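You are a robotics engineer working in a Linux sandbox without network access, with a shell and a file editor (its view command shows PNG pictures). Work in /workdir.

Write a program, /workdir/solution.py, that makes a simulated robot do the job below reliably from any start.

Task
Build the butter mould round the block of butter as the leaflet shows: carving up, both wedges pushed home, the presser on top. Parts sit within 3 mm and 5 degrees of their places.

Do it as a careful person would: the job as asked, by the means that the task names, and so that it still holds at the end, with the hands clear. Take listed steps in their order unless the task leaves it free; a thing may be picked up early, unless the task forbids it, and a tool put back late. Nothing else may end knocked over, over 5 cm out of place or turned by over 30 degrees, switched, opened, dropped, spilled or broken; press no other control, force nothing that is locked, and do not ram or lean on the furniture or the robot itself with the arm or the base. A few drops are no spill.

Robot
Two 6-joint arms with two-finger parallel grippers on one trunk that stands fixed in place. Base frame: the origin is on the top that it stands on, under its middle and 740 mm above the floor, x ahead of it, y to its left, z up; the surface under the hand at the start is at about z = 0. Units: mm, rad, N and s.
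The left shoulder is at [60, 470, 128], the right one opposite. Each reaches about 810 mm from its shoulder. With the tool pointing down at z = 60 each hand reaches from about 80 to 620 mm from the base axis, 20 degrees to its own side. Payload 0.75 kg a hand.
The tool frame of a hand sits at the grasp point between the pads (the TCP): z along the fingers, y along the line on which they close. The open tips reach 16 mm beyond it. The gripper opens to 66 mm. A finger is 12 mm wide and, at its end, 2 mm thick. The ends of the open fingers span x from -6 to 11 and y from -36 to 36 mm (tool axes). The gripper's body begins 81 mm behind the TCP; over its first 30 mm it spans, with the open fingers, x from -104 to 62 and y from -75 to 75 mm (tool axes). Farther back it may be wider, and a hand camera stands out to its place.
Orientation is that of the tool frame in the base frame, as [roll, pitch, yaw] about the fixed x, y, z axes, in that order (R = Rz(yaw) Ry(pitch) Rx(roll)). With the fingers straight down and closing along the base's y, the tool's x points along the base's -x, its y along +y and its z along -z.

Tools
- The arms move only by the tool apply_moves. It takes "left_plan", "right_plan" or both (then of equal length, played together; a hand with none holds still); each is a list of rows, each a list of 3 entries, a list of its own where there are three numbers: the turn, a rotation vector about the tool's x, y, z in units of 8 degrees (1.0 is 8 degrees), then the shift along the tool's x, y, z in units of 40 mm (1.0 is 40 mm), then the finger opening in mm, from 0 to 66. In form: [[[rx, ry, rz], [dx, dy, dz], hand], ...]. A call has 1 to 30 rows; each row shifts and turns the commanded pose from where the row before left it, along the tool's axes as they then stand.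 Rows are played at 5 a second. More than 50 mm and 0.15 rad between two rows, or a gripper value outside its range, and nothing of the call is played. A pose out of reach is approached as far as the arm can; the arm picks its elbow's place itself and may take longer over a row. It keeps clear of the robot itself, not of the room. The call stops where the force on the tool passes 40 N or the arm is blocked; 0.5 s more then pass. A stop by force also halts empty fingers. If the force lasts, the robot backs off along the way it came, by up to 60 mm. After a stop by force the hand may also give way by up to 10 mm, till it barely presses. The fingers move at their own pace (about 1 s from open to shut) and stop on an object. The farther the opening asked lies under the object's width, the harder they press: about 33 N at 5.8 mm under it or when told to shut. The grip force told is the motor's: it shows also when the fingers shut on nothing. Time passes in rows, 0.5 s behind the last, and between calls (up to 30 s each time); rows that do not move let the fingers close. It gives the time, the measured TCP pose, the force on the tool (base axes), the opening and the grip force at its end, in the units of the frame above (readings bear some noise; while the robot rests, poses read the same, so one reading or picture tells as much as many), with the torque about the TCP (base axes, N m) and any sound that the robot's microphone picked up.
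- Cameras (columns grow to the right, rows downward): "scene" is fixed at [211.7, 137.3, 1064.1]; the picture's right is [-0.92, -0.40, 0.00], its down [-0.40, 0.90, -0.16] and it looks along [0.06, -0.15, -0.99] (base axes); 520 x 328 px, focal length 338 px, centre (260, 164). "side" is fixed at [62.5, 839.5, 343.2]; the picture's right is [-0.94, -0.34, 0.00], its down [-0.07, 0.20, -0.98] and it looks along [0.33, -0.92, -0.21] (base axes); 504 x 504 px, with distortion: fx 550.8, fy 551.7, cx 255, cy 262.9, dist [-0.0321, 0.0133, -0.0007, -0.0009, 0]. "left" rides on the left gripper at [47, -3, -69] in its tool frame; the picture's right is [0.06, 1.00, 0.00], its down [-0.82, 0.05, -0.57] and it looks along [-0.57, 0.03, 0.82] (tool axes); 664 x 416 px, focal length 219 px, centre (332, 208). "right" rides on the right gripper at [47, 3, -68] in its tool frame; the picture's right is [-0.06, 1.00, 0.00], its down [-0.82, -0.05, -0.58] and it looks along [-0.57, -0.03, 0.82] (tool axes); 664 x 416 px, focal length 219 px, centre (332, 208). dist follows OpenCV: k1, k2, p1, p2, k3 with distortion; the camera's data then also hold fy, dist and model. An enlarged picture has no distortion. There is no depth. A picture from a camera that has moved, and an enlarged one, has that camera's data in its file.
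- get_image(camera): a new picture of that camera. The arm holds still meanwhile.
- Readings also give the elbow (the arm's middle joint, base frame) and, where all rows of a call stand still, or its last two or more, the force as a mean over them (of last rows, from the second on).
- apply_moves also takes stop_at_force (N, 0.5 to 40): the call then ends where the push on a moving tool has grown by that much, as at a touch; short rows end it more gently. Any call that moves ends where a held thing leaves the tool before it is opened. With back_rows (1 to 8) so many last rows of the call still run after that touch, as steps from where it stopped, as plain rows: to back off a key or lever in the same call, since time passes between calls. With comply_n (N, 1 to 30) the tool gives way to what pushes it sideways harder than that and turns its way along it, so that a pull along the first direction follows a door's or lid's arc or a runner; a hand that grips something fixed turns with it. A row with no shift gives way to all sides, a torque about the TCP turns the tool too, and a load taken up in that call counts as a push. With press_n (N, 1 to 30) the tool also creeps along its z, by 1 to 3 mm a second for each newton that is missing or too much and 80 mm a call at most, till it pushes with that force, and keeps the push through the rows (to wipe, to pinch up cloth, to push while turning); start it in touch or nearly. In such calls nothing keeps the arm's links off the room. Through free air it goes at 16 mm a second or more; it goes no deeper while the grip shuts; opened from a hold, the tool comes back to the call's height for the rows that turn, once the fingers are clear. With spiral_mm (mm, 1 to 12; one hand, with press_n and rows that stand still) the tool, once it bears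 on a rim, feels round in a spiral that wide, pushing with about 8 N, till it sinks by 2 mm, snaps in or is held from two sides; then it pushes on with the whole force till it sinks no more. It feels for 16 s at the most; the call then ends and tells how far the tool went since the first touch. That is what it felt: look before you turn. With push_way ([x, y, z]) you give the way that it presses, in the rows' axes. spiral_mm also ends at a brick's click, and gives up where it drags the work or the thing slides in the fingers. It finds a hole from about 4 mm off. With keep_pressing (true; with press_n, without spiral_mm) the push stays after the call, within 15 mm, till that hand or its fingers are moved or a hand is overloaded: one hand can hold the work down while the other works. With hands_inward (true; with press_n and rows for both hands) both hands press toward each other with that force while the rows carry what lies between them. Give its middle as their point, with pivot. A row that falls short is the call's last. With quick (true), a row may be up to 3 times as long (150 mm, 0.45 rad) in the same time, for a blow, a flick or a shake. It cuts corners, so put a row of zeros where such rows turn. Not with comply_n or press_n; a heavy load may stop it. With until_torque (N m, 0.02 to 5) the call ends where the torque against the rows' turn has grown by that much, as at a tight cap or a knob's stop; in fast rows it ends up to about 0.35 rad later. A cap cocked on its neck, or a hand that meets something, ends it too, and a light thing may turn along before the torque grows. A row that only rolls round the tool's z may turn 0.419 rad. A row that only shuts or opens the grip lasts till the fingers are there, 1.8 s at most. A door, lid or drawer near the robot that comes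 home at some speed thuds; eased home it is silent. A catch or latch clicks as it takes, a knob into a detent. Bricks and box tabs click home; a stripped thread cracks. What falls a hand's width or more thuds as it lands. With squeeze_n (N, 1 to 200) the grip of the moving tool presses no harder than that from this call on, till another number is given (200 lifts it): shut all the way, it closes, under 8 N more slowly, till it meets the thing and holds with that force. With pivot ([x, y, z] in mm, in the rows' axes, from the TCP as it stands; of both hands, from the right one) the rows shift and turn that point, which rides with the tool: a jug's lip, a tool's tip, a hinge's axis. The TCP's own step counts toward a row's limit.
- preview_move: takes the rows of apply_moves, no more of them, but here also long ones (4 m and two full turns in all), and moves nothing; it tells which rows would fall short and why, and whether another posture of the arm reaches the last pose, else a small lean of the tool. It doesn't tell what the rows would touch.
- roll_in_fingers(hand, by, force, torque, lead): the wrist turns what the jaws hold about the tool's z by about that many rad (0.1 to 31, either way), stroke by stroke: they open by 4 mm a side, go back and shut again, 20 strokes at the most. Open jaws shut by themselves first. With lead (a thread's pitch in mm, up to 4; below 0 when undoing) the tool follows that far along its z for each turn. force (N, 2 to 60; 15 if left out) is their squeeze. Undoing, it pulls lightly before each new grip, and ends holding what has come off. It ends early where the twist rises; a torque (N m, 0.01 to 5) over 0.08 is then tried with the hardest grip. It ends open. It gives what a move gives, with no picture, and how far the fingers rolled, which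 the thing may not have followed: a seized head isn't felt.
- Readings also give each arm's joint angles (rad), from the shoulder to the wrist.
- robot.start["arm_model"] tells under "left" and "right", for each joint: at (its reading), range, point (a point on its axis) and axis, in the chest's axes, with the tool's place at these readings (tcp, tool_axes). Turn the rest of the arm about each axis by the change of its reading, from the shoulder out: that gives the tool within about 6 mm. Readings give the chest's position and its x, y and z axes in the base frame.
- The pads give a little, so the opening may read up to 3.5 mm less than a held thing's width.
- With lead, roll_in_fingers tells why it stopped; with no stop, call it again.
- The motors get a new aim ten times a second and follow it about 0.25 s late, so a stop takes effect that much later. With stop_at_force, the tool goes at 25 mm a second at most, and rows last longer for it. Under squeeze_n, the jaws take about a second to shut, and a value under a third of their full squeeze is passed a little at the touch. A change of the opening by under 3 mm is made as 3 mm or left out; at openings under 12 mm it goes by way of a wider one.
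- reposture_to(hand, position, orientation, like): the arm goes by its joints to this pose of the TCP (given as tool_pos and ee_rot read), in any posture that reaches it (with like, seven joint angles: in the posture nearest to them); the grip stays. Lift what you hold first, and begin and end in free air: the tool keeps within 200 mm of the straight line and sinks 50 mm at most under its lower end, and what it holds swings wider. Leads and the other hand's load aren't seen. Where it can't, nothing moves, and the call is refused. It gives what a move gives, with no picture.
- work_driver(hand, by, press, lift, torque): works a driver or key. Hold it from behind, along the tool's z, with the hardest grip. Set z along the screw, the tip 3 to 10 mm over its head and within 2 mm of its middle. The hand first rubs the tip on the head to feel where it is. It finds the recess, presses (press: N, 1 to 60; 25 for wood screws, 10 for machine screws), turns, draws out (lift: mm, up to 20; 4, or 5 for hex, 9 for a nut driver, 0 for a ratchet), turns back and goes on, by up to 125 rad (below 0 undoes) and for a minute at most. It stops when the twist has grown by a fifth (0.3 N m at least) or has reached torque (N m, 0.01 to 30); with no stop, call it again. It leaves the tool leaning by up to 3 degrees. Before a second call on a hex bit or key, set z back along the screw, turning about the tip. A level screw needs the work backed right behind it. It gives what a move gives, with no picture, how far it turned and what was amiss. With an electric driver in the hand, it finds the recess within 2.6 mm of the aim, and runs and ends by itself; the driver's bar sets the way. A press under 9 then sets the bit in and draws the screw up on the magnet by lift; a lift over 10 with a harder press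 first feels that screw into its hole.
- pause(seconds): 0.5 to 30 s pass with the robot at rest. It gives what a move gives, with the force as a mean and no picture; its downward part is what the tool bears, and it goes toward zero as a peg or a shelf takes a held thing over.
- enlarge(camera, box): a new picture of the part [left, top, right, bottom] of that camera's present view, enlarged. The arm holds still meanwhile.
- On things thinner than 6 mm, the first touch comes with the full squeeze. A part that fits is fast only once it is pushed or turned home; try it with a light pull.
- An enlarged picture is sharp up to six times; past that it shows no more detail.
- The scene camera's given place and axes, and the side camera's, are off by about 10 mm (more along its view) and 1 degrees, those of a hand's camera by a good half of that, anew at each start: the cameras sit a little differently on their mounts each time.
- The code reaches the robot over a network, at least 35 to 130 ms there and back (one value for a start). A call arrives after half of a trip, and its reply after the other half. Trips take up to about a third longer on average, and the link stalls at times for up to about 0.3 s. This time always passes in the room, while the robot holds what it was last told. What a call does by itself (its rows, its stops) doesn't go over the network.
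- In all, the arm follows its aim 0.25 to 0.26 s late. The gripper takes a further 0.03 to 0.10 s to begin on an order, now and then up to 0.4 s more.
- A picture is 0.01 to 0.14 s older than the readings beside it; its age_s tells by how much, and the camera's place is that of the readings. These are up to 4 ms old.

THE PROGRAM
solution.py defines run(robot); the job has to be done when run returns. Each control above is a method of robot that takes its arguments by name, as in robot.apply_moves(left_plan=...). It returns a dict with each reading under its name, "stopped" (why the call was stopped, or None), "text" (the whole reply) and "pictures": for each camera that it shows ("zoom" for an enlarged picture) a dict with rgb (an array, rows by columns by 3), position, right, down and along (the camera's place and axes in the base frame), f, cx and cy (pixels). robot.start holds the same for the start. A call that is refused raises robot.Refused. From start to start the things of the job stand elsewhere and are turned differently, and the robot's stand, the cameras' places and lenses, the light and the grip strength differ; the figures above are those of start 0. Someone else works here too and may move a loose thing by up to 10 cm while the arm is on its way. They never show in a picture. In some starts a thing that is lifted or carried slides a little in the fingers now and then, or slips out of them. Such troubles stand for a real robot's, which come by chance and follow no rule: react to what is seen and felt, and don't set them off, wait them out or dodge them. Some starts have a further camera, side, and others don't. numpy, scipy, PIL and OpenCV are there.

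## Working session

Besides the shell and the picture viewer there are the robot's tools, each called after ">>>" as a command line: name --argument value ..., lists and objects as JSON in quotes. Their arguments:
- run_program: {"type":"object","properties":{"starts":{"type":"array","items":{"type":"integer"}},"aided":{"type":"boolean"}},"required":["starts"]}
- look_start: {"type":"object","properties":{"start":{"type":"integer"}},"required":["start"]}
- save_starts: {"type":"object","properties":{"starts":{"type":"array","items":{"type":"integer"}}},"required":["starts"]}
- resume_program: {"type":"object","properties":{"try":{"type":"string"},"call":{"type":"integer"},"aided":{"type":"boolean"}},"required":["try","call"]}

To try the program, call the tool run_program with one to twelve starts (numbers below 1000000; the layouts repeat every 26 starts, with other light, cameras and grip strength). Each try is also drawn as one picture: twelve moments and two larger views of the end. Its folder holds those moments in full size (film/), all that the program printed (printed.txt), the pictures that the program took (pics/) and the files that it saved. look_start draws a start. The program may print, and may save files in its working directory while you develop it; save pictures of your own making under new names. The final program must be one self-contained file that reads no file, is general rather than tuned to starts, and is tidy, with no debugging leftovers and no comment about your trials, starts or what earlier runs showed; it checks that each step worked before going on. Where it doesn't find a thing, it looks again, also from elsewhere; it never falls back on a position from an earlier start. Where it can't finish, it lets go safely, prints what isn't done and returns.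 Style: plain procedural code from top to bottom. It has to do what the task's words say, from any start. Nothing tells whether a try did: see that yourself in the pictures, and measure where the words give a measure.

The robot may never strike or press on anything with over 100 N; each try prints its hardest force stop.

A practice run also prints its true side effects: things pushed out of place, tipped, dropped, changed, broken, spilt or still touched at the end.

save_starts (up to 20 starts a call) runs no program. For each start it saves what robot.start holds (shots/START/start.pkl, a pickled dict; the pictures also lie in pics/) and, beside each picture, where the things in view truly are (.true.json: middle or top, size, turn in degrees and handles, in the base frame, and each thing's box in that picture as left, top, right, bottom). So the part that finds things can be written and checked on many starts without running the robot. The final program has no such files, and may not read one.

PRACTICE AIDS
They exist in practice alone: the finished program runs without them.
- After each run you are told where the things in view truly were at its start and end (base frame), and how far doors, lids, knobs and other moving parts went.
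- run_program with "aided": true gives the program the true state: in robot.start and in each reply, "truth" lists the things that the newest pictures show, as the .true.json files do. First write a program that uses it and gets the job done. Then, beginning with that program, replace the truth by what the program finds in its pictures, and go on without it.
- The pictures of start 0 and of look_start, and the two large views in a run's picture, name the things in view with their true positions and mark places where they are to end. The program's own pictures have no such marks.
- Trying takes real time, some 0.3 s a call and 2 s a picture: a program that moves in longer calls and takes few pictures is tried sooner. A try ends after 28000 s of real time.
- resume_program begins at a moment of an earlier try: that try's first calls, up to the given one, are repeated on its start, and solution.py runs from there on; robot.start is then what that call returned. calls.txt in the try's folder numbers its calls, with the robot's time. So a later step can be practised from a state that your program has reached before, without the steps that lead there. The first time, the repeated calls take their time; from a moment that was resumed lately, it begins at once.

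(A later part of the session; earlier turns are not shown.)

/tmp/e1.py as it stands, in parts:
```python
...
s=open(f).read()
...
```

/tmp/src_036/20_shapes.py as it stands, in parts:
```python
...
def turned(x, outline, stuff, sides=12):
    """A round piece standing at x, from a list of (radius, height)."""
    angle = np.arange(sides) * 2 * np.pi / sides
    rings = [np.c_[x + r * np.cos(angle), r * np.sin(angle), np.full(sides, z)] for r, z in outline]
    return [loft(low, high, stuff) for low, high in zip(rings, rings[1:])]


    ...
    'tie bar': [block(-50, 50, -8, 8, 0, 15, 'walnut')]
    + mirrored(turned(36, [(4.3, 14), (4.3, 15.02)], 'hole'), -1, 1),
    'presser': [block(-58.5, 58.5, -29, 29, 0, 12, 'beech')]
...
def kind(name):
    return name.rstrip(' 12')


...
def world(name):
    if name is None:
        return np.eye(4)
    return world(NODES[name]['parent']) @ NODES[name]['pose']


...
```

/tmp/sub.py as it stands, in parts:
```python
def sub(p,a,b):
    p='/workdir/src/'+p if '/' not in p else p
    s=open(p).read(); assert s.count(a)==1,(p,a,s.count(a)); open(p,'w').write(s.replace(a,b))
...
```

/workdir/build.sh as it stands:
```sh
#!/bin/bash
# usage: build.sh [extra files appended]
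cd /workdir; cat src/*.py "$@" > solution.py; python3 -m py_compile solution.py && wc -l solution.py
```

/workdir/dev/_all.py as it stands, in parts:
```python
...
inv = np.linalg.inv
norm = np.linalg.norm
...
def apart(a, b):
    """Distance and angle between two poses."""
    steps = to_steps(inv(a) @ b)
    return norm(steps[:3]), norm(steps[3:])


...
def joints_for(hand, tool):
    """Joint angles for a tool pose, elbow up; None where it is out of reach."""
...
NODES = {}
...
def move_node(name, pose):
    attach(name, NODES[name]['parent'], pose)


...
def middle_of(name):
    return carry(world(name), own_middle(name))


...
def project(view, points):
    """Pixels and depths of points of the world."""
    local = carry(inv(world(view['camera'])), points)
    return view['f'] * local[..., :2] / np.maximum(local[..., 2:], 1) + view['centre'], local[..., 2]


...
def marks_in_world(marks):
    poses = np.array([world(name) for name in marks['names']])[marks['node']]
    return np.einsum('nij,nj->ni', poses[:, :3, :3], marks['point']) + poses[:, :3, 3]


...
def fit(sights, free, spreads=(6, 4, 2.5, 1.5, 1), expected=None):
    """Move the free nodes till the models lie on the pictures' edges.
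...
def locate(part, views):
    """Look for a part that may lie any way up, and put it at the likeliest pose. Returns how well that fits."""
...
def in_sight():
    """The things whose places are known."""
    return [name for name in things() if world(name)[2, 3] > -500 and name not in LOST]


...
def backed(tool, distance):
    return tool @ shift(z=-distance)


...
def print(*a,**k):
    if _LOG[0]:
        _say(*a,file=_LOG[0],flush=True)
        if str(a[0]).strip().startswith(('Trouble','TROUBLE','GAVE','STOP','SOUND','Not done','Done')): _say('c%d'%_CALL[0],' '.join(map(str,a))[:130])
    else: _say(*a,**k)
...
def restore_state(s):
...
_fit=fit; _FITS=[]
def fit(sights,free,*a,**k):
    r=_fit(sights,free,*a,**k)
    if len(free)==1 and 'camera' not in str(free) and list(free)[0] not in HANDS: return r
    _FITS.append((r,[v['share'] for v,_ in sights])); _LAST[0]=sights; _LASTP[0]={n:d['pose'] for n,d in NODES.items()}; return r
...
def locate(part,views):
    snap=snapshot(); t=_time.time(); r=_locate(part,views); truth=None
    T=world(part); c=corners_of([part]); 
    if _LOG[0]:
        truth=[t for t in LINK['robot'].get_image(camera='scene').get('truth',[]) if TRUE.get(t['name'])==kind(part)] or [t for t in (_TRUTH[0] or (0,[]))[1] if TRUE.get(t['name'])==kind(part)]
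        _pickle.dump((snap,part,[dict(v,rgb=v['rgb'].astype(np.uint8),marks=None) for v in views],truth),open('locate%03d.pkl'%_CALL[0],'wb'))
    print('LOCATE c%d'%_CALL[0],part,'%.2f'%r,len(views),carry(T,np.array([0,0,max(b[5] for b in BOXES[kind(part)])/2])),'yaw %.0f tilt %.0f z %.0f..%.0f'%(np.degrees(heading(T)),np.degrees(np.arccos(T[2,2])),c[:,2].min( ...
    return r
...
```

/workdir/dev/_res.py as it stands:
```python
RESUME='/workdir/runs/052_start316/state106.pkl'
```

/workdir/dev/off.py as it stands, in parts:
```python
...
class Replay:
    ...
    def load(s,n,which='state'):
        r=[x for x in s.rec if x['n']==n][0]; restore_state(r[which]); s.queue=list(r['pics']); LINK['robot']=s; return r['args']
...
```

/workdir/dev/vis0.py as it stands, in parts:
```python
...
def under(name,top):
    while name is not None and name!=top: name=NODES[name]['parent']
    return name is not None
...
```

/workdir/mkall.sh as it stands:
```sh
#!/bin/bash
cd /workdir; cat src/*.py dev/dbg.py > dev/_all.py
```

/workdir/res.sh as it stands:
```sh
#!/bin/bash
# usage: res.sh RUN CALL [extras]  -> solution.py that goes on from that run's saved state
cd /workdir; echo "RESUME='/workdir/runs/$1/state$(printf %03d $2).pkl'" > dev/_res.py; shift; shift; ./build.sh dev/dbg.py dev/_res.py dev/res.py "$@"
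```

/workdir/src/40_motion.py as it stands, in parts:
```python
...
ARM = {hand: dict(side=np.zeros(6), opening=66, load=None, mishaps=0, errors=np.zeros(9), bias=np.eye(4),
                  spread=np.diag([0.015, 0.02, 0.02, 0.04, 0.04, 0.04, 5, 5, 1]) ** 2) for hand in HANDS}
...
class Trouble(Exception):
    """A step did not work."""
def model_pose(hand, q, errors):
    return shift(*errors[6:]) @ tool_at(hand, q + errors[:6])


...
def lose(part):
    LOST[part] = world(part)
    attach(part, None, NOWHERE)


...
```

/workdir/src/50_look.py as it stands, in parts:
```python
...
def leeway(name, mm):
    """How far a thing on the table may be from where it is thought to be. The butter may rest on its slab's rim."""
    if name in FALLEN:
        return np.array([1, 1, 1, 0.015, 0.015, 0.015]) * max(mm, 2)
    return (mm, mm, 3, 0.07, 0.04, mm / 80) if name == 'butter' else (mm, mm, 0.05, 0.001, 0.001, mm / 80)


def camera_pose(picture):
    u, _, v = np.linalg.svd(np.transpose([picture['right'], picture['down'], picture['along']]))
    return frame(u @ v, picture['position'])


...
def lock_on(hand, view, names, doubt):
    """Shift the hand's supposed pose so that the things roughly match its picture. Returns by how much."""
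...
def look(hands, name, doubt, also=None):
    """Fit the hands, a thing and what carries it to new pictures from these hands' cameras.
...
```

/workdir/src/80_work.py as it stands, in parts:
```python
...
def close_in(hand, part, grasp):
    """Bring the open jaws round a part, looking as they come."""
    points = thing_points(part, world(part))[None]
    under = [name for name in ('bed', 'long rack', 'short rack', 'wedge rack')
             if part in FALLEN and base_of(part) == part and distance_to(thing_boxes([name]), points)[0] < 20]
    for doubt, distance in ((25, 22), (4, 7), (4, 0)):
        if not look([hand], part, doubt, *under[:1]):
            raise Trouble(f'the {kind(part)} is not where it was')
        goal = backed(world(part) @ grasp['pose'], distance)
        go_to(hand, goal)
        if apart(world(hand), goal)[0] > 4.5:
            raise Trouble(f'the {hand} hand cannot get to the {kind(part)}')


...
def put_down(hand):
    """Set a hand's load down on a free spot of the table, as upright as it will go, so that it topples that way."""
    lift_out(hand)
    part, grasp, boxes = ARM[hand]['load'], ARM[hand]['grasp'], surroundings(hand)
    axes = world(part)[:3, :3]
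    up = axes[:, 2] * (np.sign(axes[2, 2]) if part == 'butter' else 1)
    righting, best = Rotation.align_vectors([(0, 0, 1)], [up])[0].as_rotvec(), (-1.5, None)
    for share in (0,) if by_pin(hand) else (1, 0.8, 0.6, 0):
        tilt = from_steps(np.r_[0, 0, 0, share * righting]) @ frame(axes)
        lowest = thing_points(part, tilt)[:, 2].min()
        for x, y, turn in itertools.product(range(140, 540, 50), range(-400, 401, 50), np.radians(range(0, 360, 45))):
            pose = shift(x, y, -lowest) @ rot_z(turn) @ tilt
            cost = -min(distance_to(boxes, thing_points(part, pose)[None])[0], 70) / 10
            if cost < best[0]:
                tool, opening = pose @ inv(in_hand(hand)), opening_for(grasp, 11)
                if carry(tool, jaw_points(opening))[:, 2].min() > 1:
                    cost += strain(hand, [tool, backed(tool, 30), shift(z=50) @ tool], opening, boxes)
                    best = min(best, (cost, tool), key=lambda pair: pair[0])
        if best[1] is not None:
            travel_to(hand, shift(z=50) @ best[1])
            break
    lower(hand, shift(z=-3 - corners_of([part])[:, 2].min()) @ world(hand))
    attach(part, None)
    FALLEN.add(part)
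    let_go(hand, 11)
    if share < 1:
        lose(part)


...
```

```bash
cd /workdir; ./mkall.sh; cat > /tmp/aside.py <<'E'
exec(open('/workdir/dev/off.py').read())
rows=[]
for f in sorted(glob.glob('/workdir/runs/0[3-5]*/looks.pkl')):
    try: rec=pickle.load(open(f,'rb'))
    except Exception as e: continue
    for r in rec:
        hands,name,doubt,also=r['args']
        if len(hands)!=1 or doubt not in(25,4) or 'after' not in r: continue
        h=hands[0]; s=r['after']
        if s['ARM'][h]['load'] or 'grasp' not in s['ARM'][h] or name=='bed': continue
        def w(n): return np.eye(4) if n is None else w(s['nodes'][n]['parent'])@s['nodes'][n]['pose']
        g=s['ARM'][h]['grasp']
        if 'pose' not in g: continue
        a=(inv(w(h))@w(name)@g['pose'])[:3,3]
        rows.append((doubt,norm(a[:2]),a[0],a[1],a[2],name,g['rough'],f.split('/')[-2],r['n']))
for d in(25,4):
    v=np.array([r[1] for r in rows if r[0]==d]); print(d,len(v),np.percentile(v,[50,90,99,99.7]))
    for r in sorted([r for r in rows if r[0]==d],key=lambda r:-r[1])[:28]: print('   %.1f x%.1f y%.1f z%.0f'%r[1:5],*r[5:])
E
python3 /tmp/aside.py
```

```text
25 1312 [ 2.9  6.2 16.3 34. ]
   93.2 x93.0 y-7.2 z74 end board 1 False 055_start316 504
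   93.1 x93.1 y0.6 z72 end board 1 False 055_start316 500
   54.4 x0.9 y54.4 z55 presser False 037_start184 81
   51.8 x-4.9 y-51.6 z57 tie bar 2 False 051_start309 93
   32.7 x3.4 y32.6 z55 side board 1 False 031_start111 38
   31.0 x30.4 y-6.2 z57 plate False 040_start217 0
   29.8 x13.9 y26.4 z68 end board 1 False 053_start316 503
   28.6 x14.2 y-24.9 z69 end board 1 False 053_start316 500
   28.5 x14.1 y-24.8 z68 end board 1 False 054_start316 500
   20.4 x-6.2 y19.4 z63 plate False 048_start299 0
   19.7 x-19.6 y2.2 z67 butter False 030_start109 44
   19.2 x-19.1 y-0.4 z61 butter False 030_start109 50
   18.4 x-14.3 y11.5 z48 side board 2 True 030_start106 33
   16.4 x5.4 y15.4 z55 plate False 046_start20 3
   16.1 x13.9 y8.1 z53 butter False 046_start20 15
   15.6 x-0.5 y15.6 z56 plate False 046_start20 6
   15.2 x1.9 y15.1 z53 side board 1 False 030_start106 49
   15.0 x-2.1 y14.9 z55 side board 1 False 030_start106 27
   14.8 x-14.6 y2.0 z66 butter False 030_start109 29
   12.5 x4.5 y11.6 z62 plate False 034_start113 0
   12.4 x3.6 y11.8 z59 plate False 044_start234 0
   12.0 x-10.0 y-6.5 z62 plate False 034_start115 6
   11.9 x2.3 y11.7 z56 plate False 033_start130 0
   11.8 x2.9 y11.4 z59 plate False 037_start182 0
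   11.3 x1.7 y11.2 z59 plate False 030_start104 0
   11.0 x10.9 y1.7 z58 plate False 030_start111 0
   10.7 x-4.8 y-9.5 z61 plate False 034_start159 0
   10.6 x4.3 y9.7 z58 plate False 048_start182 0
4 2544 [ 0.9  1.6  4.9 32.2]
   95.2 x95.1 y3.4 z14 end board 1 False 055_start316 503
   94.4 x94.4 y2.4 z23 end board 1 False 055_start316 502
   94.1 x94.0 y-2.6 z36 end board 1 False 055_start316 505
   94.0 x93.9 y-2.7 z23 end board 1 False 055_start316 506
   93.8 x93.7 y-2.6 z14 end board 1 False 055_start316 507
   93.6 x93.6 y3.2 z39 end board 1 False 055_start316 501
   56.3 x-14.7 y54.4 z23 tie bar 2 False 056_start320 82
   32.2 x16.1 y-27.9 z35 end board 1 False 053_start316 501
   32.1 x14.6 y-28.7 z33 end board 1 False 054_start316 501
   32.0 x15.7 y-27.9 z20 end board 1 False 053_start316 502
   31.6 x14.5 y-28.1 z18 end board 1 False 054_start316 502
   24.8 x9.9 y22.7 z34 end board 1 False 053_start316 504
   24.7 x9.7 y22.7 z20 end board 1 False 053_start316 505
   16.9 x16.9 y1.6 z17 butter False 030_start105 26
   15.0 x15.0 y0.3 z7 plate False 040_start217 2
   10.5 x0.9 y10.4 z4 tie bar 2 False 056_start320 83
   9.7 x8.4 y-4.9 z23 plate False 040_start217 1
   8.3 x1.3 y-8.2 z16 side board 2 True 030_start106 34
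   8.0 x8.0 y0.2 z8 butter False 030_start105 27
   7.0 x6.4 y2.9 z21 plate False 034_start115 7
   6.5 x6.2 y-1.9 z25 butter False 034_start112 14
   6.0 x5.6 y-2.2 z8 butter True 046_start20 20
   5.4 x-2.1 y4.9 z25 butter False 030_start105 37
   5.3 x5.2 y1.0 z10 wedge 1 False 051_start312 60
   5.3 x5.2 y0.7 z12 butter False 030_start109 45
   5.1 x-5.1 y0.2 z20 wedge 1 False 051_start312 62
   4.7 x-3.7 y-2.9 z13 butter True 046_start20 23
   4.4 x3.8 y-2.3 z12 butter False 030_start109 51
```

```bash
cd /workdir; cat /tmp/sub.py; cat > /tmp/e1.py <<'E'
exec(open('/tmp/sub.py').read())
sub('/workdir/src/80_work.py','''    """Bring the open jaws round a part, looking as they come."""''','''    """Bring the open jaws round a part, looking as they come. They don't sweep sideways after one that has moved."""''')
sub('/workdir/src/80_work.py','''        if not look([hand], part, doubt, *under[:1]):
            raise Trouble(f'the {kind(part)} is not where it was')
        goal = backed(world(part) @ grasp['pose'], distance)
''','''        seen = look([hand], part, doubt, *under[:1])
        goal = backed(world(part) @ grasp['pose'], distance)
        if not seen or norm((inv(world(hand)) @ goal)[:2, 3]) > max(doubt, 12):
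            raise Trouble(f'the {kind(part)} is not where it was')
''')
sub('/workdir/src/80_work.py','''    if share < 1:
        lose(part)
''','''    if share < 1 or ARM[hand]['mishaps'] > 2:
        lose(part)
''')
sub('/workdir/src/20_shapes.py','''turned(36, [(4.3, 14), (4.3, 15.02)], 'hole')''','''turned(36, [(4.3, -0.02), (4.3, 15.02)], 'hole')''')
E
python3 /tmp/e1.py; diff -r bak/src_056 src; ./mkall.sh; ls runs/056_start320/*.pkl
```

```text
def sub(p,a,b):
    p='/workdir/src/'+p if '/' not in p else p
    s=open(p).read(); assert s.count(a)==1,(p,a,s.count(a)); open(p,'w').write(s.replace(a,b))
def cut(p,a,b,new):
    p='/workdir/src/'+p if '/' not in p else p
    s=open(p).read(); i=s.index(a); j=s.index(b,i) if b else len(s); open(p,'w').write(s[:i]+new+s[j:])
diff -r bak/src_056/20_shapes.py src/20_shapes.py
92c92
<     + mirrored(turned(36, [(4.3, 14), (4.3, 15.02)], 'hole'), -1, 1),
---
>     + mirrored(turned(36, [(4.3, -0.02), (4.3, 15.02)], 'hole'), -1, 1),
diff -r bak/src_056/80_work.py src/80_work.py
25c25
<     """Bring the open jaws round a part, looking as they come."""
---
>     """Bring the open jaws round a part, looking as they come. They don't sweep sideways after one that has moved."""
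30,31c30
<         if not look([hand], part, doubt, *under[:1]):
<             raise Trouble(f'the {kind(part)} is not where it was')
---
>         seen = look([hand], part, doubt, *under[:1])
32a32,33
>         if not seen or norm((inv(world(hand)) @ goal)[:2, 3]) > max(doubt, 12):
>             raise Trouble(f'the {kind(part)} is not where it was')
287c288
<     if share < 1:
---
>     if share < 1 or ARM[hand]['mishaps'] > 2:
runs/056_start320/locate1643.pkl
runs/056_start320/locate1666.pkl
runs/056_start320/looks.pkl
runs/056_start320/state028.pkl
runs/056_start320/state091.pkl
runs/056_start320/state1090.pkl
runs/056_start320/state1104.pkl
runs/056_start320/state1191.pkl
runs/056_start320/state1222.pkl
runs/056_start320/state1343.pkl
runs/056_start320/state1358.pkl
runs/056_start320/state139.pkl
runs/056_start320/state1445.pkl
runs/056_start320/state1460.pkl
runs/056_start320/state1585.pkl
runs/056_start320/state1616.pkl
runs/056_start320/state1666.pkl
runs/056_start320/state207.pkl
runs/056_start320/state266.pkl
runs/056_start320/state336.pkl
runs/056_start320/state381.pkl
runs/056_start320/state439.pkl
runs/056_start320/state493.pkl
runs/056_start320/state534.pkl
runs/056_start320/state627.pkl
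runs/056_start320/state642.pkl
runs/056_start320/state753.pkl
runs/056_start320/state767.pkl
runs/056_start320/state853.pkl
runs/056_start320/state882.pkl
runs/056_start320/state975.pkl
runs/056_start320/state990.pkl
```

```bash
cd /workdir; cat > /tmp/l1.py <<'E'
exec(open('/workdir/dev/off.py').read())
for c in (1643,1666):
    snap,part,views,truth=pickle.load(open(f'/workdir/runs/056_start320/locate{c}.pkl','rb'))
    restore_state(snap)
    views=[dict(v,rgb=v['rgb'].astype(np.float32)) for v in views]
    for k in range(2):
        restore_state(snap); locate(part,views)
E
python3 /tmp/l1.py; ./res.sh 056_start320 534
```

```text
LOCATE c0 tie bar 2 0.89 3 [145.1  98.4   8.8] yaw 138 tilt 90 z 0..18 2s
LOCATE c0 tie bar 2 0.89 3 [145.2  98.4   8.8] yaw 138 tilt 90 z 0..18 2s
LOCATE c0 tie bar 2 0.39 4 [136.4 109.2  11.6] yaw -42 tilt 80 z 1..22 2s
LOCATE c0 tie bar 2 0.50 4 [145.7  99.    8.2] yaw -42 tilt 89 z 0..16 2s
2314 solution.py
```

>>> resume_program --try "056_start320" --call 534

```text
start 320: the program ran to its end; ended at 998 s after 94 calls; force stops 0; side effects: none; picture: runs/057_start320/film.png
truly, at the start (base frame, mm): butter mould bed middle [352.0, 12.0, 32.0], turned 90.0 degrees; carved wheat plate middle [280.0, 217.0, 8.0], turned -79.0 degrees; block of cold butter middle [297.0, 485.0, 28.0], turned -42.0 degrees; grooved side board middle [389.0, 265.0, 61.0], turned -79.0 degrees; grooved side board middle [440.0, 275.0, 61.0], turned -79.0 degrees; end board middle [351.0, -170.0, 48.0], turned -3.0 degrees; end board middle [403.0, -172.0, 48.0], turned -3.0 degrees; wedge middle [348.0, -342.0, 57.0], turned -123.0 degrees; tie bar middle [199.0, 72.0, 8.0], turned -25.0 degrees; wedge middle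 [315.0, -394.0, 57.0], turned -123.0 degrees; tie bar middle [464.0, -241.0, 8.0], turned -17.0 degrees; presser middle [117.0, -103.0, 30.0], turned 30.0 degrees; short drying block middle [377.0, -171.0, 12.0], turned -93.0 degrees; wedge block middle [332.0, -368.0, 18.0], turned -123.0 degrees; long drying block middle [414.0, 270.0, 12.0], turned -79.0 degrees; leaflet middle [647.0, -84.0, 133.0], turned -88.0 degrees
truly, at the end (base frame, mm): butter mould bed middle [352.0, 12.0, 32.0], turned 90.0 degrees; carved wheat plate middle [352.0, 12.0, 26.0], turned 90.0 degrees; block of cold butter middle [352.0, 13.0, 55.0], turned -89.0 degrees; grooved side board middle [316.0, 12.0, 65.0], turned 90.0 degrees; grooved side board middle [388.0, 12.0, 65.0], turned -90.0 degrees; end board middle [352.0, -53.0, 58.0], turned 91.0 degrees; end board middle [352.0, 78.0, 58.0], turned 91.0 degrees; wedge middle [400.0, 13.0, 67.0], turned 90.0 degrees; tie bar middle [352.0, 92.0, 105.0], turned 91.0 degrees; wedge middle [304.0, 13.0, 67.0], turned -90.0 degrees; tie bar middle [352.0, -68.0, 105.0], turned 90.0 degrees; presser middle [352.0, 13.0, 107.0], turned -90.0 degrees; butter slab middle [262.0, 451.0, 3.0], turned -118.0 degrees; wedge block middle [329.0, -372.0, 18.0], turned -123.0 degrees; long drying block middle [412.0, 270.0, 12.0], turned -79.0 degrees
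c542 Trouble: the tie bar is not where it was
c628 Done []
real 134 s, cpu 17 s seated 11 looks 516
```

```bash
cd /workdir; cat > /tmp/l2.py <<'E'
exec(open('/workdir/dev/off.py').read())
import os; os.chdir('/tmp')
snap,part,views,truth=pickle.load(open(f'/workdir/runs/056_start320/locate1666.pkl','rb'))
views=[dict(v,rgb=v['rgb'].astype(np.float32)) for v in views]
restore_state(snap); locate(part,views); restore_state(snap); locate(part,views)
sights=[(v,[part]) for v in views]
print(fit(sights,{part:leeway(part,8)},(4,2.5,1.5)),[round(v['share'],2) for v in views])
ims=[]
for v in views:
    m=v['marks']; p=project(v,marks_in_world(m))[0]; c=project(v,middle_of(part)[None])[0][0]
    k=4; im=cv2.getRectSubPix(np.clip(v['rgb'][...,::-1]*1.3,0,255).astype(np.uint8),(240,200),(float(c[0]),float(c[1])))
    im=cv2.resize(im,None,fx=k,fy=k,interpolation=cv2.INTER_CUBIC)
    for q,g in zip(p,m['good']):
        cv2.circle(im,(int((q[0]-0.5-c[0]+120)*k),int((q[1]-0.5-c[1]+100)*k)),3,(0,255,0) if g else (0,0,255),-1)
    ims.append(im)
cv2.imwrite('/workdir/m.png',np.vstack([np.hstack(ims[:2]),np.hstack(ims[2:4])]))
E
python3 /tmp/l2.py
```

```text
LOCATE c0 tie bar 2 0.43 4 [401.2  -5.4  38.9] yaw -96 tilt 138 z 0..78 3s
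LOCATE c0 tie bar 2 0.50 4 [145.7  99.    8.2] yaw 138 tilt 89 z 0..16 3s
{'tie bar 2': np.float64(0.5028248587570622), 'all': np.float64(0.5028248587570622)} [np.float64(0.76), np.float64(0.75), np.float64(0.86), np.float64(0.0)]
```

View /workdir/m.png

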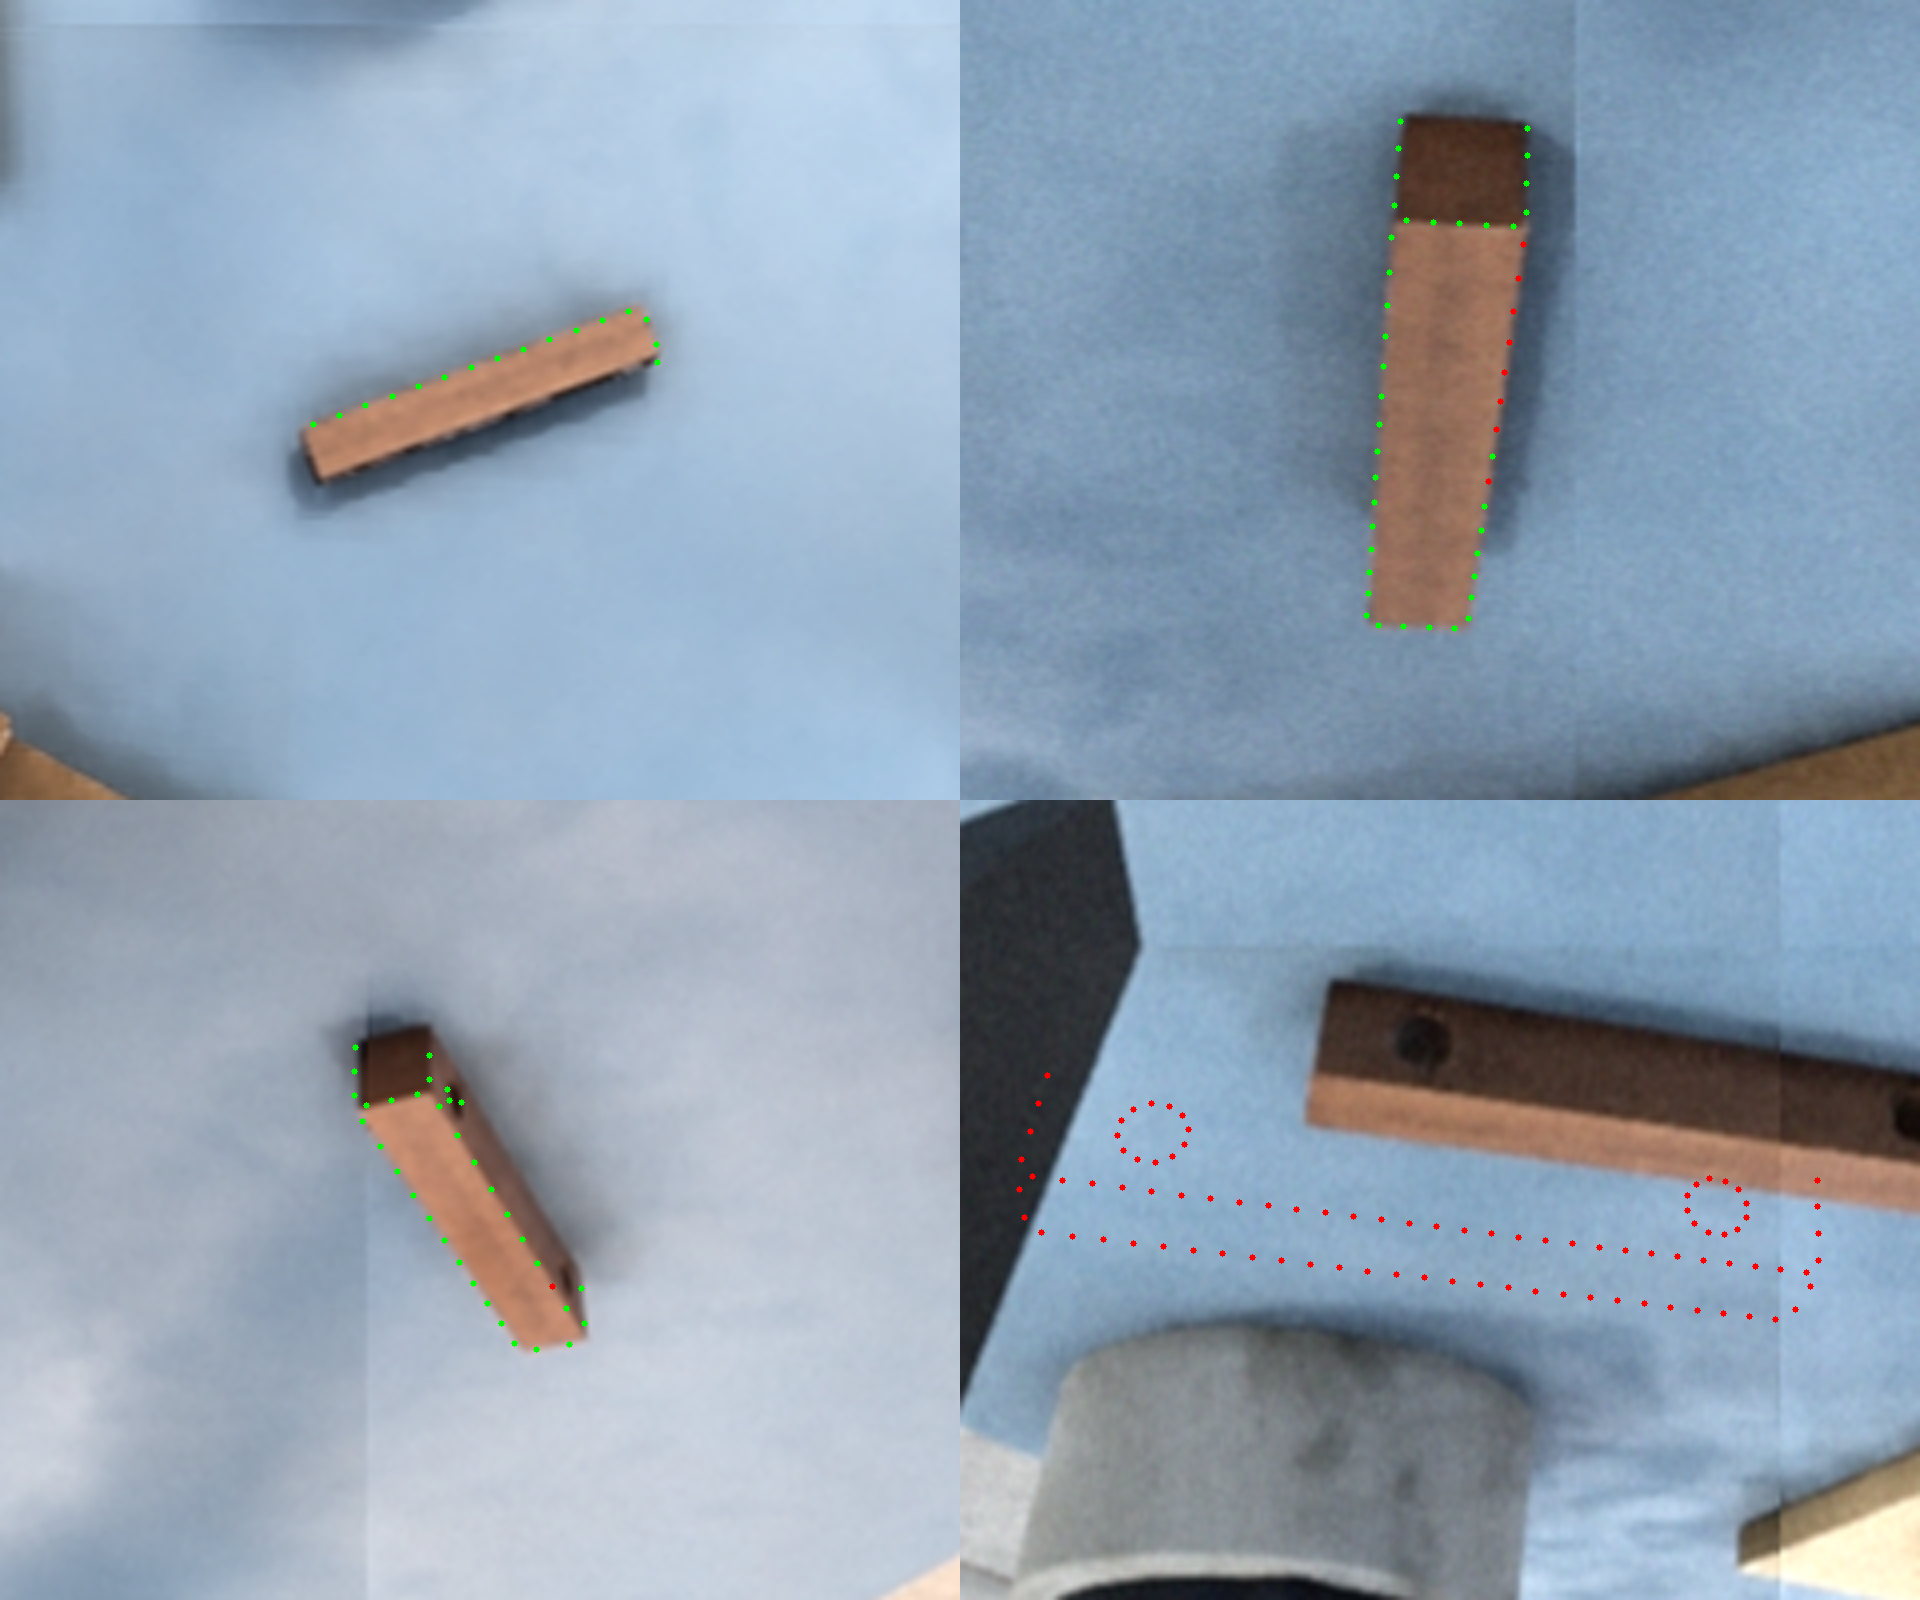

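```bash
cd /workdir; cat > /tmp/l3.py <<'E'
exec(open('/workdir/dev/off.py').read())
import os
# all recorded close views: how far did get_bearings move the camera from the reading, and would a near-only search do better?
def readings(run):
    out=[]
    for f in sorted(glob.glob(run+'/pics/*.json')):
        if 'true' in f: continue
        d=json.load(open(f))
        if 'position' in d and ('left' in f.split('/')[-1] or 'right' in f.split('/')[-1]): out.append((f,camera_pose(d)))
    return out
for f in sorted(glob.glob('/workdir/runs/05*/locate*.pkl')+glob.glob('/workdir/runs/04*/locate*.pkl')):
    snap,part,views,truth=pickle.load(open(f,'rb'))
    vs=[v for v in views if v['camera'].startswith('viewpoint')]
    if not vs: continue
    R=readings(os.path.dirname(f)); restore_state(snap)
    for v in vs:
        v=dict(v,rgb=v['rgb'].astype(np.float32)); T=world(v['camera'])
        g,P=min(R,key=lambda r:apart(r[1],T)[0]+300*apart(r[1],T)[1])
        share=_fit([(v,in_sight())],{v['camera']:(1,1,1,.002,.002,.002)},(2.5,))
        print(f.split('runs/')[1],part,v['camera'],'%.0f mm %.1f deg'%(apart(P,T)[0],np.degrees(apart(P,T)[1])),'share %.2f'%share['all'],'marks',len(v['marks']['node']))
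E
python3 /tmp/l3.py
```

```text
040_start208/locate383.pkl end board 2 viewpoint 0 3 mm 2.7 deg share 0.60 marks 946
040_start208/locate383.pkl end board 2 viewpoint 1 5 mm 1.3 deg share 0.81 marks 1587
040_start208/locate383.pkl end board 2 viewpoint 2 5 mm 2.3 deg share 0.77 marks 1087
040_start208/locate742.pkl presser viewpoint 0 4 mm 2.7 deg share 0.33 marks 921
040_start208/locate742.pkl presser viewpoint 1 4 mm 2.2 deg share 0.55 marks 741
040_start208/locate742.pkl presser viewpoint 2 4 mm 3.0 deg share 0.62 marks 1273
040_start209/locate186.pkl butter viewpoint 0 7 mm 1.8 deg share 0.71 marks 1370
040_start209/locate186.pkl butter viewpoint 1 7 mm 3.2 deg share 0.73 marks 901
040_start209/locate186.pkl butter viewpoint 2 2 mm 2.4 deg share 0.72 marks 1049
040_start209/locate271.pkl butter viewpoint 0 6 mm 2.8 deg share 0.69 marks 635
040_start209/locate271.pkl butter viewpoint 1 11 mm 2.8 deg share 0.61 marks 485
040_start209/locate271.pkl butter viewpoint 2 8 mm 2.0 deg share 0.75 marks 659
040_start209/locate344.pkl butter viewpoint 0 7 mm 3.1 deg share 0.71 marks 705
040_start209/locate344.pkl butter viewpoint 1 10 mm 2.2 deg share 0.83 marks 734
040_start209/locate344.pkl butter viewpoint 2 12 mm 2.6 deg share 0.61 marks 640
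040_start209/locate421.pkl butter viewpoint 0 11 mm 2.5 deg share 0.65 marks 609
040_start209/locate421.pkl butter viewpoint 1 9 mm 2.7 deg share 0.52 marks 822
040_start209/locate421.pkl butter viewpoint 2 6 mm 3.0 deg share 0.77 marks 563
040_start209/locate477.pkl butter viewpoint 0 7 mm 3.2 deg share 0.70 marks 786
040_start209/locate477.pkl butter viewpoint 1 8 mm 2.5 deg share 0.61 marks 897
040_start209/locate477.pkl butter viewpoint 2 12 mm 2.6 deg share 0.65 marks 731
040_start218/locate336.pkl end board 1 viewpoint 0 4 mm 2.8 deg share 0.63 marks 1145
040_start218/locate336.pkl end board 1 viewpoint 1 5 mm 3.0 deg share 0.68 marks 1434
040_start218/locate336.pkl end board 1 viewpoint 2 3 mm 3.1 deg share 0.78 marks 906
040_start220/locate612.pkl presser viewpoint 0 9 mm 7.2 deg share 0.50 marks 951
040_start220/locate612.pkl presser viewpoint 1 0 mm 1.4 deg share 0.61 marks 679
040_start220/locate612.pkl presser viewpoint 2 9 mm 2.9 deg share 0.63 marks 1045
044_start242/locate602.pkl tie bar 2 viewpoint 0 4 mm 3.3 deg share 0.63 marks 1086
044_start242/locate602.pkl tie bar 2 viewpoint 1 3 mm 2.7 deg share 0.70 marks 1397
044_start242/locate602.pkl tie bar 2 viewpoint 2 6 mm 2.6 deg share 0.58 marks 1080
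044_start244/locate096.pkl plate viewpoint 0 3 mm 3.6 deg share 0.72 marks 1430
044_start244/locate096.pkl plate viewpoint 1 10 mm 3.6 deg share 0.71 marks 853
044_start244/locate096.pkl plate viewpoint 2 6 mm 2.0 deg share 0.72 marks 1256
044_start244/locate281.pkl side board 2 viewpoint 0 4 mm 3.7 deg share 0.74 marks 668
044_start244/locate281.pkl side board 2 viewpoint 1 11 mm 3.3 deg share 0.74 marks 870
044_start244/locate281.pkl side board 2 viewpoint 2 5 mm 2.6 deg share 0.73 marks 748
046_start20/locate126.pkl plate viewpoint 0 5 mm 2.7 deg share 0.61 marks 1214
046_start20/locate126.pkl plate viewpoint 1 11 mm 3.4 deg share 0.72 marks 990
046_start20/locate126.pkl plate viewpoint 2 21 mm 3.9 deg share 0.56 marks 1160
046_start20/locate254.pkl butter viewpoint 0 25 mm 3.6 deg share 0.51 marks 576
046_start20/locate254.pkl butter viewpoint 1 26 mm 2.8 deg share 0.48 marks 728
046_start20/locate323.pkl butter viewpoint 0 19 mm 3.8 deg share 0.52 marks 1011
046_start20/locate323.pkl butter viewpoint 1 27 mm 3.7 deg share 0.55 marks 628
046_start20/locate323.pkl butter viewpoint 2 22 mm 3.4 deg share 0.45 marks 343
046_start20/locate364.pkl butter viewpoint 0 16 mm 4.2 deg share 0.52 marks 1022
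046_start20/locate364.pkl butter viewpoint 1 25 mm 3.3 deg share 0.42 marks 673
046_start20/locate364.pkl butter viewpoint 2 19 mm 3.0 deg share 0.54 marks 647
046_start20/locate431.pkl butter viewpoint 0 16 mm 2.7 deg share 0.88 marks 133
046_start20/locate431.pkl butter viewpoint 1 18 mm 3.1 deg share 0.48 marks 729
046_start20/locate431.pkl butter viewpoint 2 26 mm 2.5 deg share 0.61 marks 654
046_start20/locate480.pkl butter viewpoint 0 28 mm 4.8 deg share 0.47 marks 384
046_start20/locate480.pkl butter viewpoint 1 21 mm 3.0 deg share 0.47 marks 730
046_start20/locate533.pkl butter viewpoint 0 19 mm 3.5 deg share 0.45 marks 720
046_start20/locate533.pkl butter viewpoint 1 18 mm 3.4 deg share 0.39 marks 630
046_start20/locate533.pkl butter viewpoint 2 18 mm 3.0 deg share 0.85 marks 132
046_start20/locate585.pkl butter viewpoint 0 16 mm 3.2 deg share 0.51 marks 1065
046_start20/locate585.pkl butter viewpoint 1 17 mm 3.0 deg share 0.87 marks 133
046_start20/locate585.pkl butter viewpoint 2 19 mm 3.4 deg share 0.38 marks 630
046_start20/locate638.pkl butter viewpoint 0 17 mm 3.2 deg share 0.49 marks 727
046_start20/locate638.pkl butter viewpoint 1 18 mm 3.3 deg share 0.39 marks 636
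046_start20/locate689.pkl butter viewpoint 0 16 mm 3.4 deg share 0.39 marks 631
046_start20/locate689.pkl butter viewpoint 1 18 mm 3.2 deg share 0.49 marks 730
046_start20/locate740.pkl butter viewpoint 0 17 mm 3.1 deg share 0.40 marks 622
046_start20/locate740.pkl butter viewpoint 1 18 mm 2.9 deg share 0.86 marks 135
046_start20/locate790.pkl butter viewpoint 0 16 mm 3.6 deg share 0.39 marks 802
046_start20/locate790.pkl butter viewpoint 1 27 mm 2.2 deg share 0.61 marks 651
046_start20/locate790.pkl butter viewpoint 2 27 mm 4.5 deg share 0.48 marks 391
046_start20/locate839.pkl butter viewpoint 0 29 mm 4.9 deg share 0.49 marks 389
046_start20/locate839.pkl butter viewpoint 1 17 mm 2.7 deg share 0.69 marks 955
046_start20/locate890.pkl butter viewpoint 0 18 mm 3.0 deg share 0.52 marks 576
046_start20/locate890.pkl butter viewpoint 1 17 mm 3.3 deg share 0.50 marks 1034
046_start20/locate890.pkl butter viewpoint 2 17 mm 3.3 deg share 0.87 marks 133
048_start306/locate182.pkl butter viewpoint 0 16 mm 3.9 deg share 0.73 marks 623
048_start306/locate182.pkl butter viewpoint 1 12 mm 4.1 deg share 0.78 marks 813
048_start306/locate182.pkl butter viewpoint 2 16 mm 3.6 deg share 0.74 marks 635
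048_start306/locate618.pkl tie bar 1 viewpoint 0 12 mm 2.4 deg share 0.65 marks 988
048_start306/locate618.pkl tie bar 1 viewpoint 1 12 mm 4.4 deg share 0.58 marks 1008
048_start306/locate618.pkl tie bar 1 viewpoint 2 8 mm 4.5 deg share 0.50 marks 1110
048_start306/locate792.pkl presser viewpoint 0 12 mm 3.6 deg share 0.59 marks 532
048_start306/locate792.pkl presser viewpoint 1 11 mm 4.6 deg share 0.33 marks 773
048_start306/locate792.pkl presser viewpoint 2 50 mm 3.4 deg share 0.36 marks 352
048_start307/locate309.pkl end board 2 viewpoint 0 6 mm 3.5 deg share 0.87 marks 1410
048_start307/locate309.pkl end board 2 viewpoint 1 7 mm 3.8 deg share 0.71 marks 1556
048_start307/locate309.pkl end board 2 viewpoint 2 10 mm 3.0 deg share 0.73 marks 1548
048_start308/locate563.pkl tie bar 1 viewpoint 0 12 mm 2.0 deg share 0.81 marks 402
048_start308/locate563.pkl tie bar 1 viewpoint 1 18 mm 2.0 deg share 0.57 marks 457
048_start308/locate563.pkl tie bar 1 viewpoint 2 12 mm 1.8 deg share 0.83 marks 461
051_start312/locate284.pkl end board 1 viewpoint 0 9 mm 3.5 deg share 0.69 marks 1045
051_start312/locate284.pkl end board 1 viewpoint 1 5 mm 2.8 deg share 0.62 marks 1413
051_start312/locate284.pkl end board 1 viewpoint 2 11 mm 3.4 deg share 0.74 marks 1570
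051_start312/locate530.pkl wedge 1 viewpoint 0 13 mm 0.6 deg share 0.66 marks 1317
051_start312/locate530.pkl wedge 1 viewpoint 1 10 mm 0.9 deg share 0.71 marks 1223
051_start312/locate530.pkl wedge 1 viewpoint 2 7 mm 1.0 deg share 0.71 marks 899
051_start313/locate191.pkl butter viewpoint 0 6 mm 2.8 deg share 0.78 marks 598
051_start313/locate191.pkl butter viewpoint 1 11 mm 2.0 deg share 0.69 marks 753
051_start313/locate191.pkl butter viewpoint 2 8 mm 2.6 deg share 0.64 marks 1288
051_start315/locate171.pkl side board 1 viewpoint 0 16 mm 1.8 deg share 0.63 marks 857
051_start315/locate171.pkl side board 1 viewpoint 1 9 mm 0.6 deg share 0.53 marks 1075
051_start315/locate171.pkl side board 1 viewpoint 2 17 mm 1.6 deg share 0.67 marks 638
051_start315/locate346.pkl side board 2 viewpoint 0 9 mm 1.8 deg share 0.51 marks 661
051_start315/locate346.pkl side board 2 viewpoint 1 16 mm 1.2 deg share 0.80 marks 511
051_start315/locate346.pkl side board 2 viewpoint 2 9 mm 1.3 deg share 0.57 marks 717
052_start316/locate106.pkl end board 1 viewpoint 0 11 mm 2.6 deg share 0.65 marks 976
052_start316/locate106.pkl end board 1 viewpoint 1 9 mm 2.8 deg share 0.81 marks 1278
052_start316/locate106.pkl end board 1 viewpoint 2 8 mm 2.1 deg share 0.64 marks 1240
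053_start316/locate175.pkl end board 1 viewpoint 0 11 mm 2.6 deg share 0.68 marks 1338
053_start316/locate175.pkl end board 1 viewpoint 1 5 mm 2.4 deg share 0.66 marks 873
053_start316/locate175.pkl end board 1 viewpoint 2 13 mm 2.7 deg share 0.81 marks 1332
053_start316/locate243.pkl end board 1 viewpoint 0 11 mm 2.5 deg share 0.68 marks 1285
053_start316/locate243.pkl end board 1 viewpoint 1 9 mm 2.9 deg share 0.91 marks 715
053_start316/locate243.pkl end board 1 viewpoint 2 8 mm 2.1 deg share 0.54 marks 1330
055_start316/locate181.pkl end board 1 viewpoint 0 10 mm 2.5 deg share 0.61 marks 995
055_start316/locate181.pkl end board 1 viewpoint 1 14 mm 2.7 deg share 0.81 marks 1551
055_start316/locate181.pkl end board 1 viewpoint 2 10 mm 2.8 deg share 0.95 marks 913
055_start316/locate253.pkl end board 1 viewpoint 0 4 mm 2.3 deg share 0.75 marks 824
055_start316/locate253.pkl end board 1 viewpoint 1 9 mm 2.7 deg share 0.80 marks 1346
055_start316/locate253.pkl end board 1 viewpoint 2 11 mm 2.5 deg share 0.62 marks 982
056_start320/locate1666.pkl tie bar 2 viewpoint 0 14 mm 3.0 deg share 0.47 marks 878
056_start320/locate1666.pkl tie bar 2 viewpoint 1 5 mm 2.9 deg share 0.54 marks 1408
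056_start320/locate1666.pkl tie bar 2 viewpoint 2 47 mm 1.2 deg share 0.27 marks 830
056_start325/locate616.pkl presser viewpoint 0 9 mm 1.7 deg share 0.64 marks 705
056_start325/locate616.pkl presser viewpoint 1 37 mm 3.7 deg share 0.27 marks 530
056_start325/locate616.pkl presser viewpoint 2 5 mm 6.0 deg share 0.90 marks 937
```

```bash
cd /workdir; cat > /tmp/l4.py <<'E'
exec(open('/workdir/dev/off.py').read())
import os
def readings(run):
    out=[]
    for f in sorted(glob.glob(run+'/pics/*.json')):
        if 'true' in f: continue
        d=json.load(open(f)); b=f.split('/')[-1]
        if 'position' in d and ('left' in b or 'right' in b): out.append((int(b.split('_')[0]),'left' if 'left' in b else 'right',camera_pose(d)))
    return out
for f in sorted(glob.glob('/workdir/runs/05[16]*/locate*.pkl')+glob.glob('/workdir/runs/04[08]*/locate*.pkl')):
    snap,part,views,truth=pickle.load(open(f,'rb'))
    vs=[v for v in views if v['camera'].startswith('viewpoint')]
    if not vs: continue
    R=readings(os.path.dirname(f))
    for v in vs:
        restore_state(snap)
        T=world(v['camera'])
        n,h,P=min(R,key=lambda r:apart(r[2],T)[0]+300*apart(r[2],T)[1])
        q=joints_for(h,P@inv(NODES[h+' camera']['home']))
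        v=dict(v,rgb=v['rgb'].astype(np.float32),camera=h+' camera')
        start=model_pose(h,q,ARM[h]['errors']); out=[]
        for doubts in ((15,),(70,15)):
            move_node(h,start)
            for d in doubts: lock_on(h,v,in_sight(),d)
            s=_fit([(v,in_sight())],{h:(20,20,20,.1,.1,.1)},(12,8,6,4,2.5))['all']
            out.append('%.2f %3.0f mm %.1f deg'%(s,apart(start,world(h))[0],np.degrees(apart(start,world(h))[1])))
        print(f.split('runs/')[1][:-4].ljust(24),part.ljust(13),' | '.join(out),flush=True)
E
timeout 560 python3 /tmp/l4.py
```

```text
040_start208/locate383   end board 2   0.89   1 mm 0.3 deg | 0.89   1 mm 0.3 deg
040_start208/locate383   end board 2   0.90   1 mm 0.4 deg | 0.90   1 mm 0.4 deg
040_start208/locate383   end board 2   0.86   1 mm 0.5 deg | 0.86   1 mm 0.5 deg
040_start208/locate742   presser       0.83   1 mm 0.8 deg | 0.49  16 mm 2.0 deg
040_start208/locate742   presser       0.81   1 mm 0.3 deg | 0.81   1 mm 0.3 deg
040_start208/locate742   presser       0.87   3 mm 0.6 deg | 0.87   3 mm 0.6 deg
040_start209/locate186   butter        0.94   2 mm 0.3 deg | 0.94   2 mm 0.3 deg
040_start209/locate186   butter        0.94   2 mm 0.5 deg | 0.94   2 mm 0.5 deg
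040_start209/locate186   butter        0.92   2 mm 0.3 deg | 0.92   2 mm 0.3 deg
040_start209/locate271   butter        0.92   3 mm 0.7 deg | 0.92   3 mm 0.7 deg
040_start209/locate271   butter        0.94   3 mm 0.3 deg | 0.94   3 mm 0.3 deg
040_start209/locate271   butter        0.91   3 mm 0.6 deg | 0.91   3 mm 0.6 deg
040_start209/locate344   butter        0.90   1 mm 0.8 deg | 0.90   1 mm 0.8 deg
040_start209/locate344   butter        0.94   3 mm 0.6 deg | 0.94   3 mm 0.6 deg
040_start209/locate344   butter        0.89   1 mm 0.4 deg | 0.89   1 mm 0.4 deg
040_start209/locate421   butter        0.86   2 mm 0.6 deg | 0.86   2 mm 0.6 deg
040_start209/locate421   butter        0.95   3 mm 0.5 deg | 0.95   3 mm 0.5 deg
040_start209/locate421   butter        0.89   2 mm 0.7 deg | 0.89   2 mm 0.7 deg
040_start209/locate477   butter        0.91   1 mm 0.7 deg | 0.91   1 mm 0.7 deg
040_start209/locate477   butter        0.92   3 mm 0.6 deg | 0.92   3 mm 0.6 deg
040_start209/locate477   butter        0.91   1 mm 0.5 deg | 0.91   1 mm 0.5 deg
040_start218/locate336   end board 1   0.91   2 mm 0.3 deg | 0.91   2 mm 0.3 deg
040_start218/locate336   end board 1   0.86   2 mm 0.2 deg | 0.86   2 mm 0.2 deg
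040_start218/locate336   end board 1   0.87   2 mm 0.4 deg | 0.87   2 mm 0.4 deg
040_start220/locate612   presser       0.83   3 mm 0.1 deg | 0.83   3 mm 0.1 deg
040_start220/locate612   presser       0.88   1 mm 0.3 deg | 0.88   1 mm 0.3 deg
040_start220/locate612   presser       0.89   0 mm 0.2 deg | 0.89   0 mm 0.2 deg
048_start306/locate182   butter        0.81   3 mm 0.7 deg | 0.81   3 mm 0.7 deg
048_start306/locate182   butter        0.91   4 mm 0.4 deg | 0.91   4 mm 0.4 deg
048_start306/locate182   butter        0.90   2 mm 0.6 deg | 0.90   2 mm 0.6 deg
048_start306/locate618   tie bar 1     0.93   3 mm 0.4 deg | 0.93   3 mm 0.4 deg
048_start306/locate618   tie bar 1     0.73   2 mm 0.4 deg | 0.73   2 mm 0.4 deg
048_start306/locate618   tie bar 1     0.82   2 mm 0.1 deg | 0.75   4 mm 0.2 deg
048_start306/locate792   presser       0.94   4 mm 0.6 deg | 0.94   4 mm 0.6 deg
048_start306/locate792   presser       0.90   1 mm 0.4 deg | 0.90   1 mm 0.4 deg
048_start306/locate792   presser       0.80   2 mm 0.6 deg | 0.76  32 mm 2.7 deg
048_start307/locate309   end board 2   0.96   1 mm 0.4 deg | 0.96   1 mm 0.4 deg
048_start307/locate309   end board 2   0.89   1 mm 0.6 deg | 0.89   1 mm 0.6 deg
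048_start307/locate309   end board 2   0.90   0 mm 0.4 deg | 0.90   0 mm 0.4 deg
048_start308/locate563   tie bar 1     0.98   2 mm 0.1 deg | 0.98   2 mm 0.1 deg
048_start308/locate563   tie bar 1     0.97   4 mm 0.3 deg | 0.97   4 mm 0.3 deg
048_start308/locate563   tie bar 1     0.88   4 mm 0.5 deg | 0.89   4 mm 0.5 deg
051_start312/locate284   end board 1   0.89   3 mm 0.1 deg | 0.89   3 mm 0.1 deg
051_start312/locate284   end board 1   0.91   2 mm 0.1 deg | 0.91   2 mm 0.1 deg
051_start312/locate284   end board 1   0.97   2 mm 0.1 deg | 0.97   2 mm 0.1 deg
051_start312/locate530   wedge 1       0.87   2 mm 0.2 deg | 0.87   2 mm 0.2 deg
051_start312/locate530   wedge 1       0.90   1 mm 0.1 deg | 0.90   1 mm 0.1 deg
051_start312/locate530   wedge 1       0.90   1 mm 0.3 deg | 0.90   1 mm 0.3 deg
051_start313/locate191   butter        0.78   2 mm 0.6 deg | 0.78   2 mm 0.6 deg
051_start313/locate191   butter        0.86   4 mm 0.3 deg | 0.86   4 mm 0.3 deg
051_start313/locate191   butter        0.87   2 mm 0.6 deg | 0.87   2 mm 0.6 deg
051_start315/locate171   side board 1  0.86   3 mm 0.3 deg | 0.86   3 mm 0.3 deg
051_start315/locate171   side board 1  0.94   2 mm 0.6 deg | 0.94   2 mm 0.6 deg
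051_start315/locate171   side board 1  0.75   5 mm 1.4 deg | 0.92   4 mm 0.7 deg
051_start315/locate346   side board 2  0.84   3 mm 0.1 deg | 0.55  11 mm 1.0 deg
051_start315/locate346   side board 2  0.95   3 mm 0.4 deg | 0.95   3 mm 0.4 deg
051_start315/locate346   side board 2  0.84   2 mm 0.3 deg | 0.84   2 mm 0.3 deg
056_start320/locate1666  tie bar 2     0.81   4 mm 0.4 deg | 0.81   4 mm 0.4 deg
056_start320/locate1666  tie bar 2     0.85   2 mm 0.2 deg | 0.85   2 mm 0.2 deg
056_start320/locate1666  tie bar 2     0.83   3 mm 0.5 deg | 0.52  24 mm 1.8 deg
056_start325/locate616   presser       0.86   3 mm 0.7 deg | 0.86   3 mm 0.7 deg
056_start325/locate616   presser       0.96   5 mm 0.3 deg | 0.71  44 mm 2.0 deg
056_start325/locate616   presser       0.90   0 mm 0.5 deg | 0.90   0 mm 0.5 deg
```

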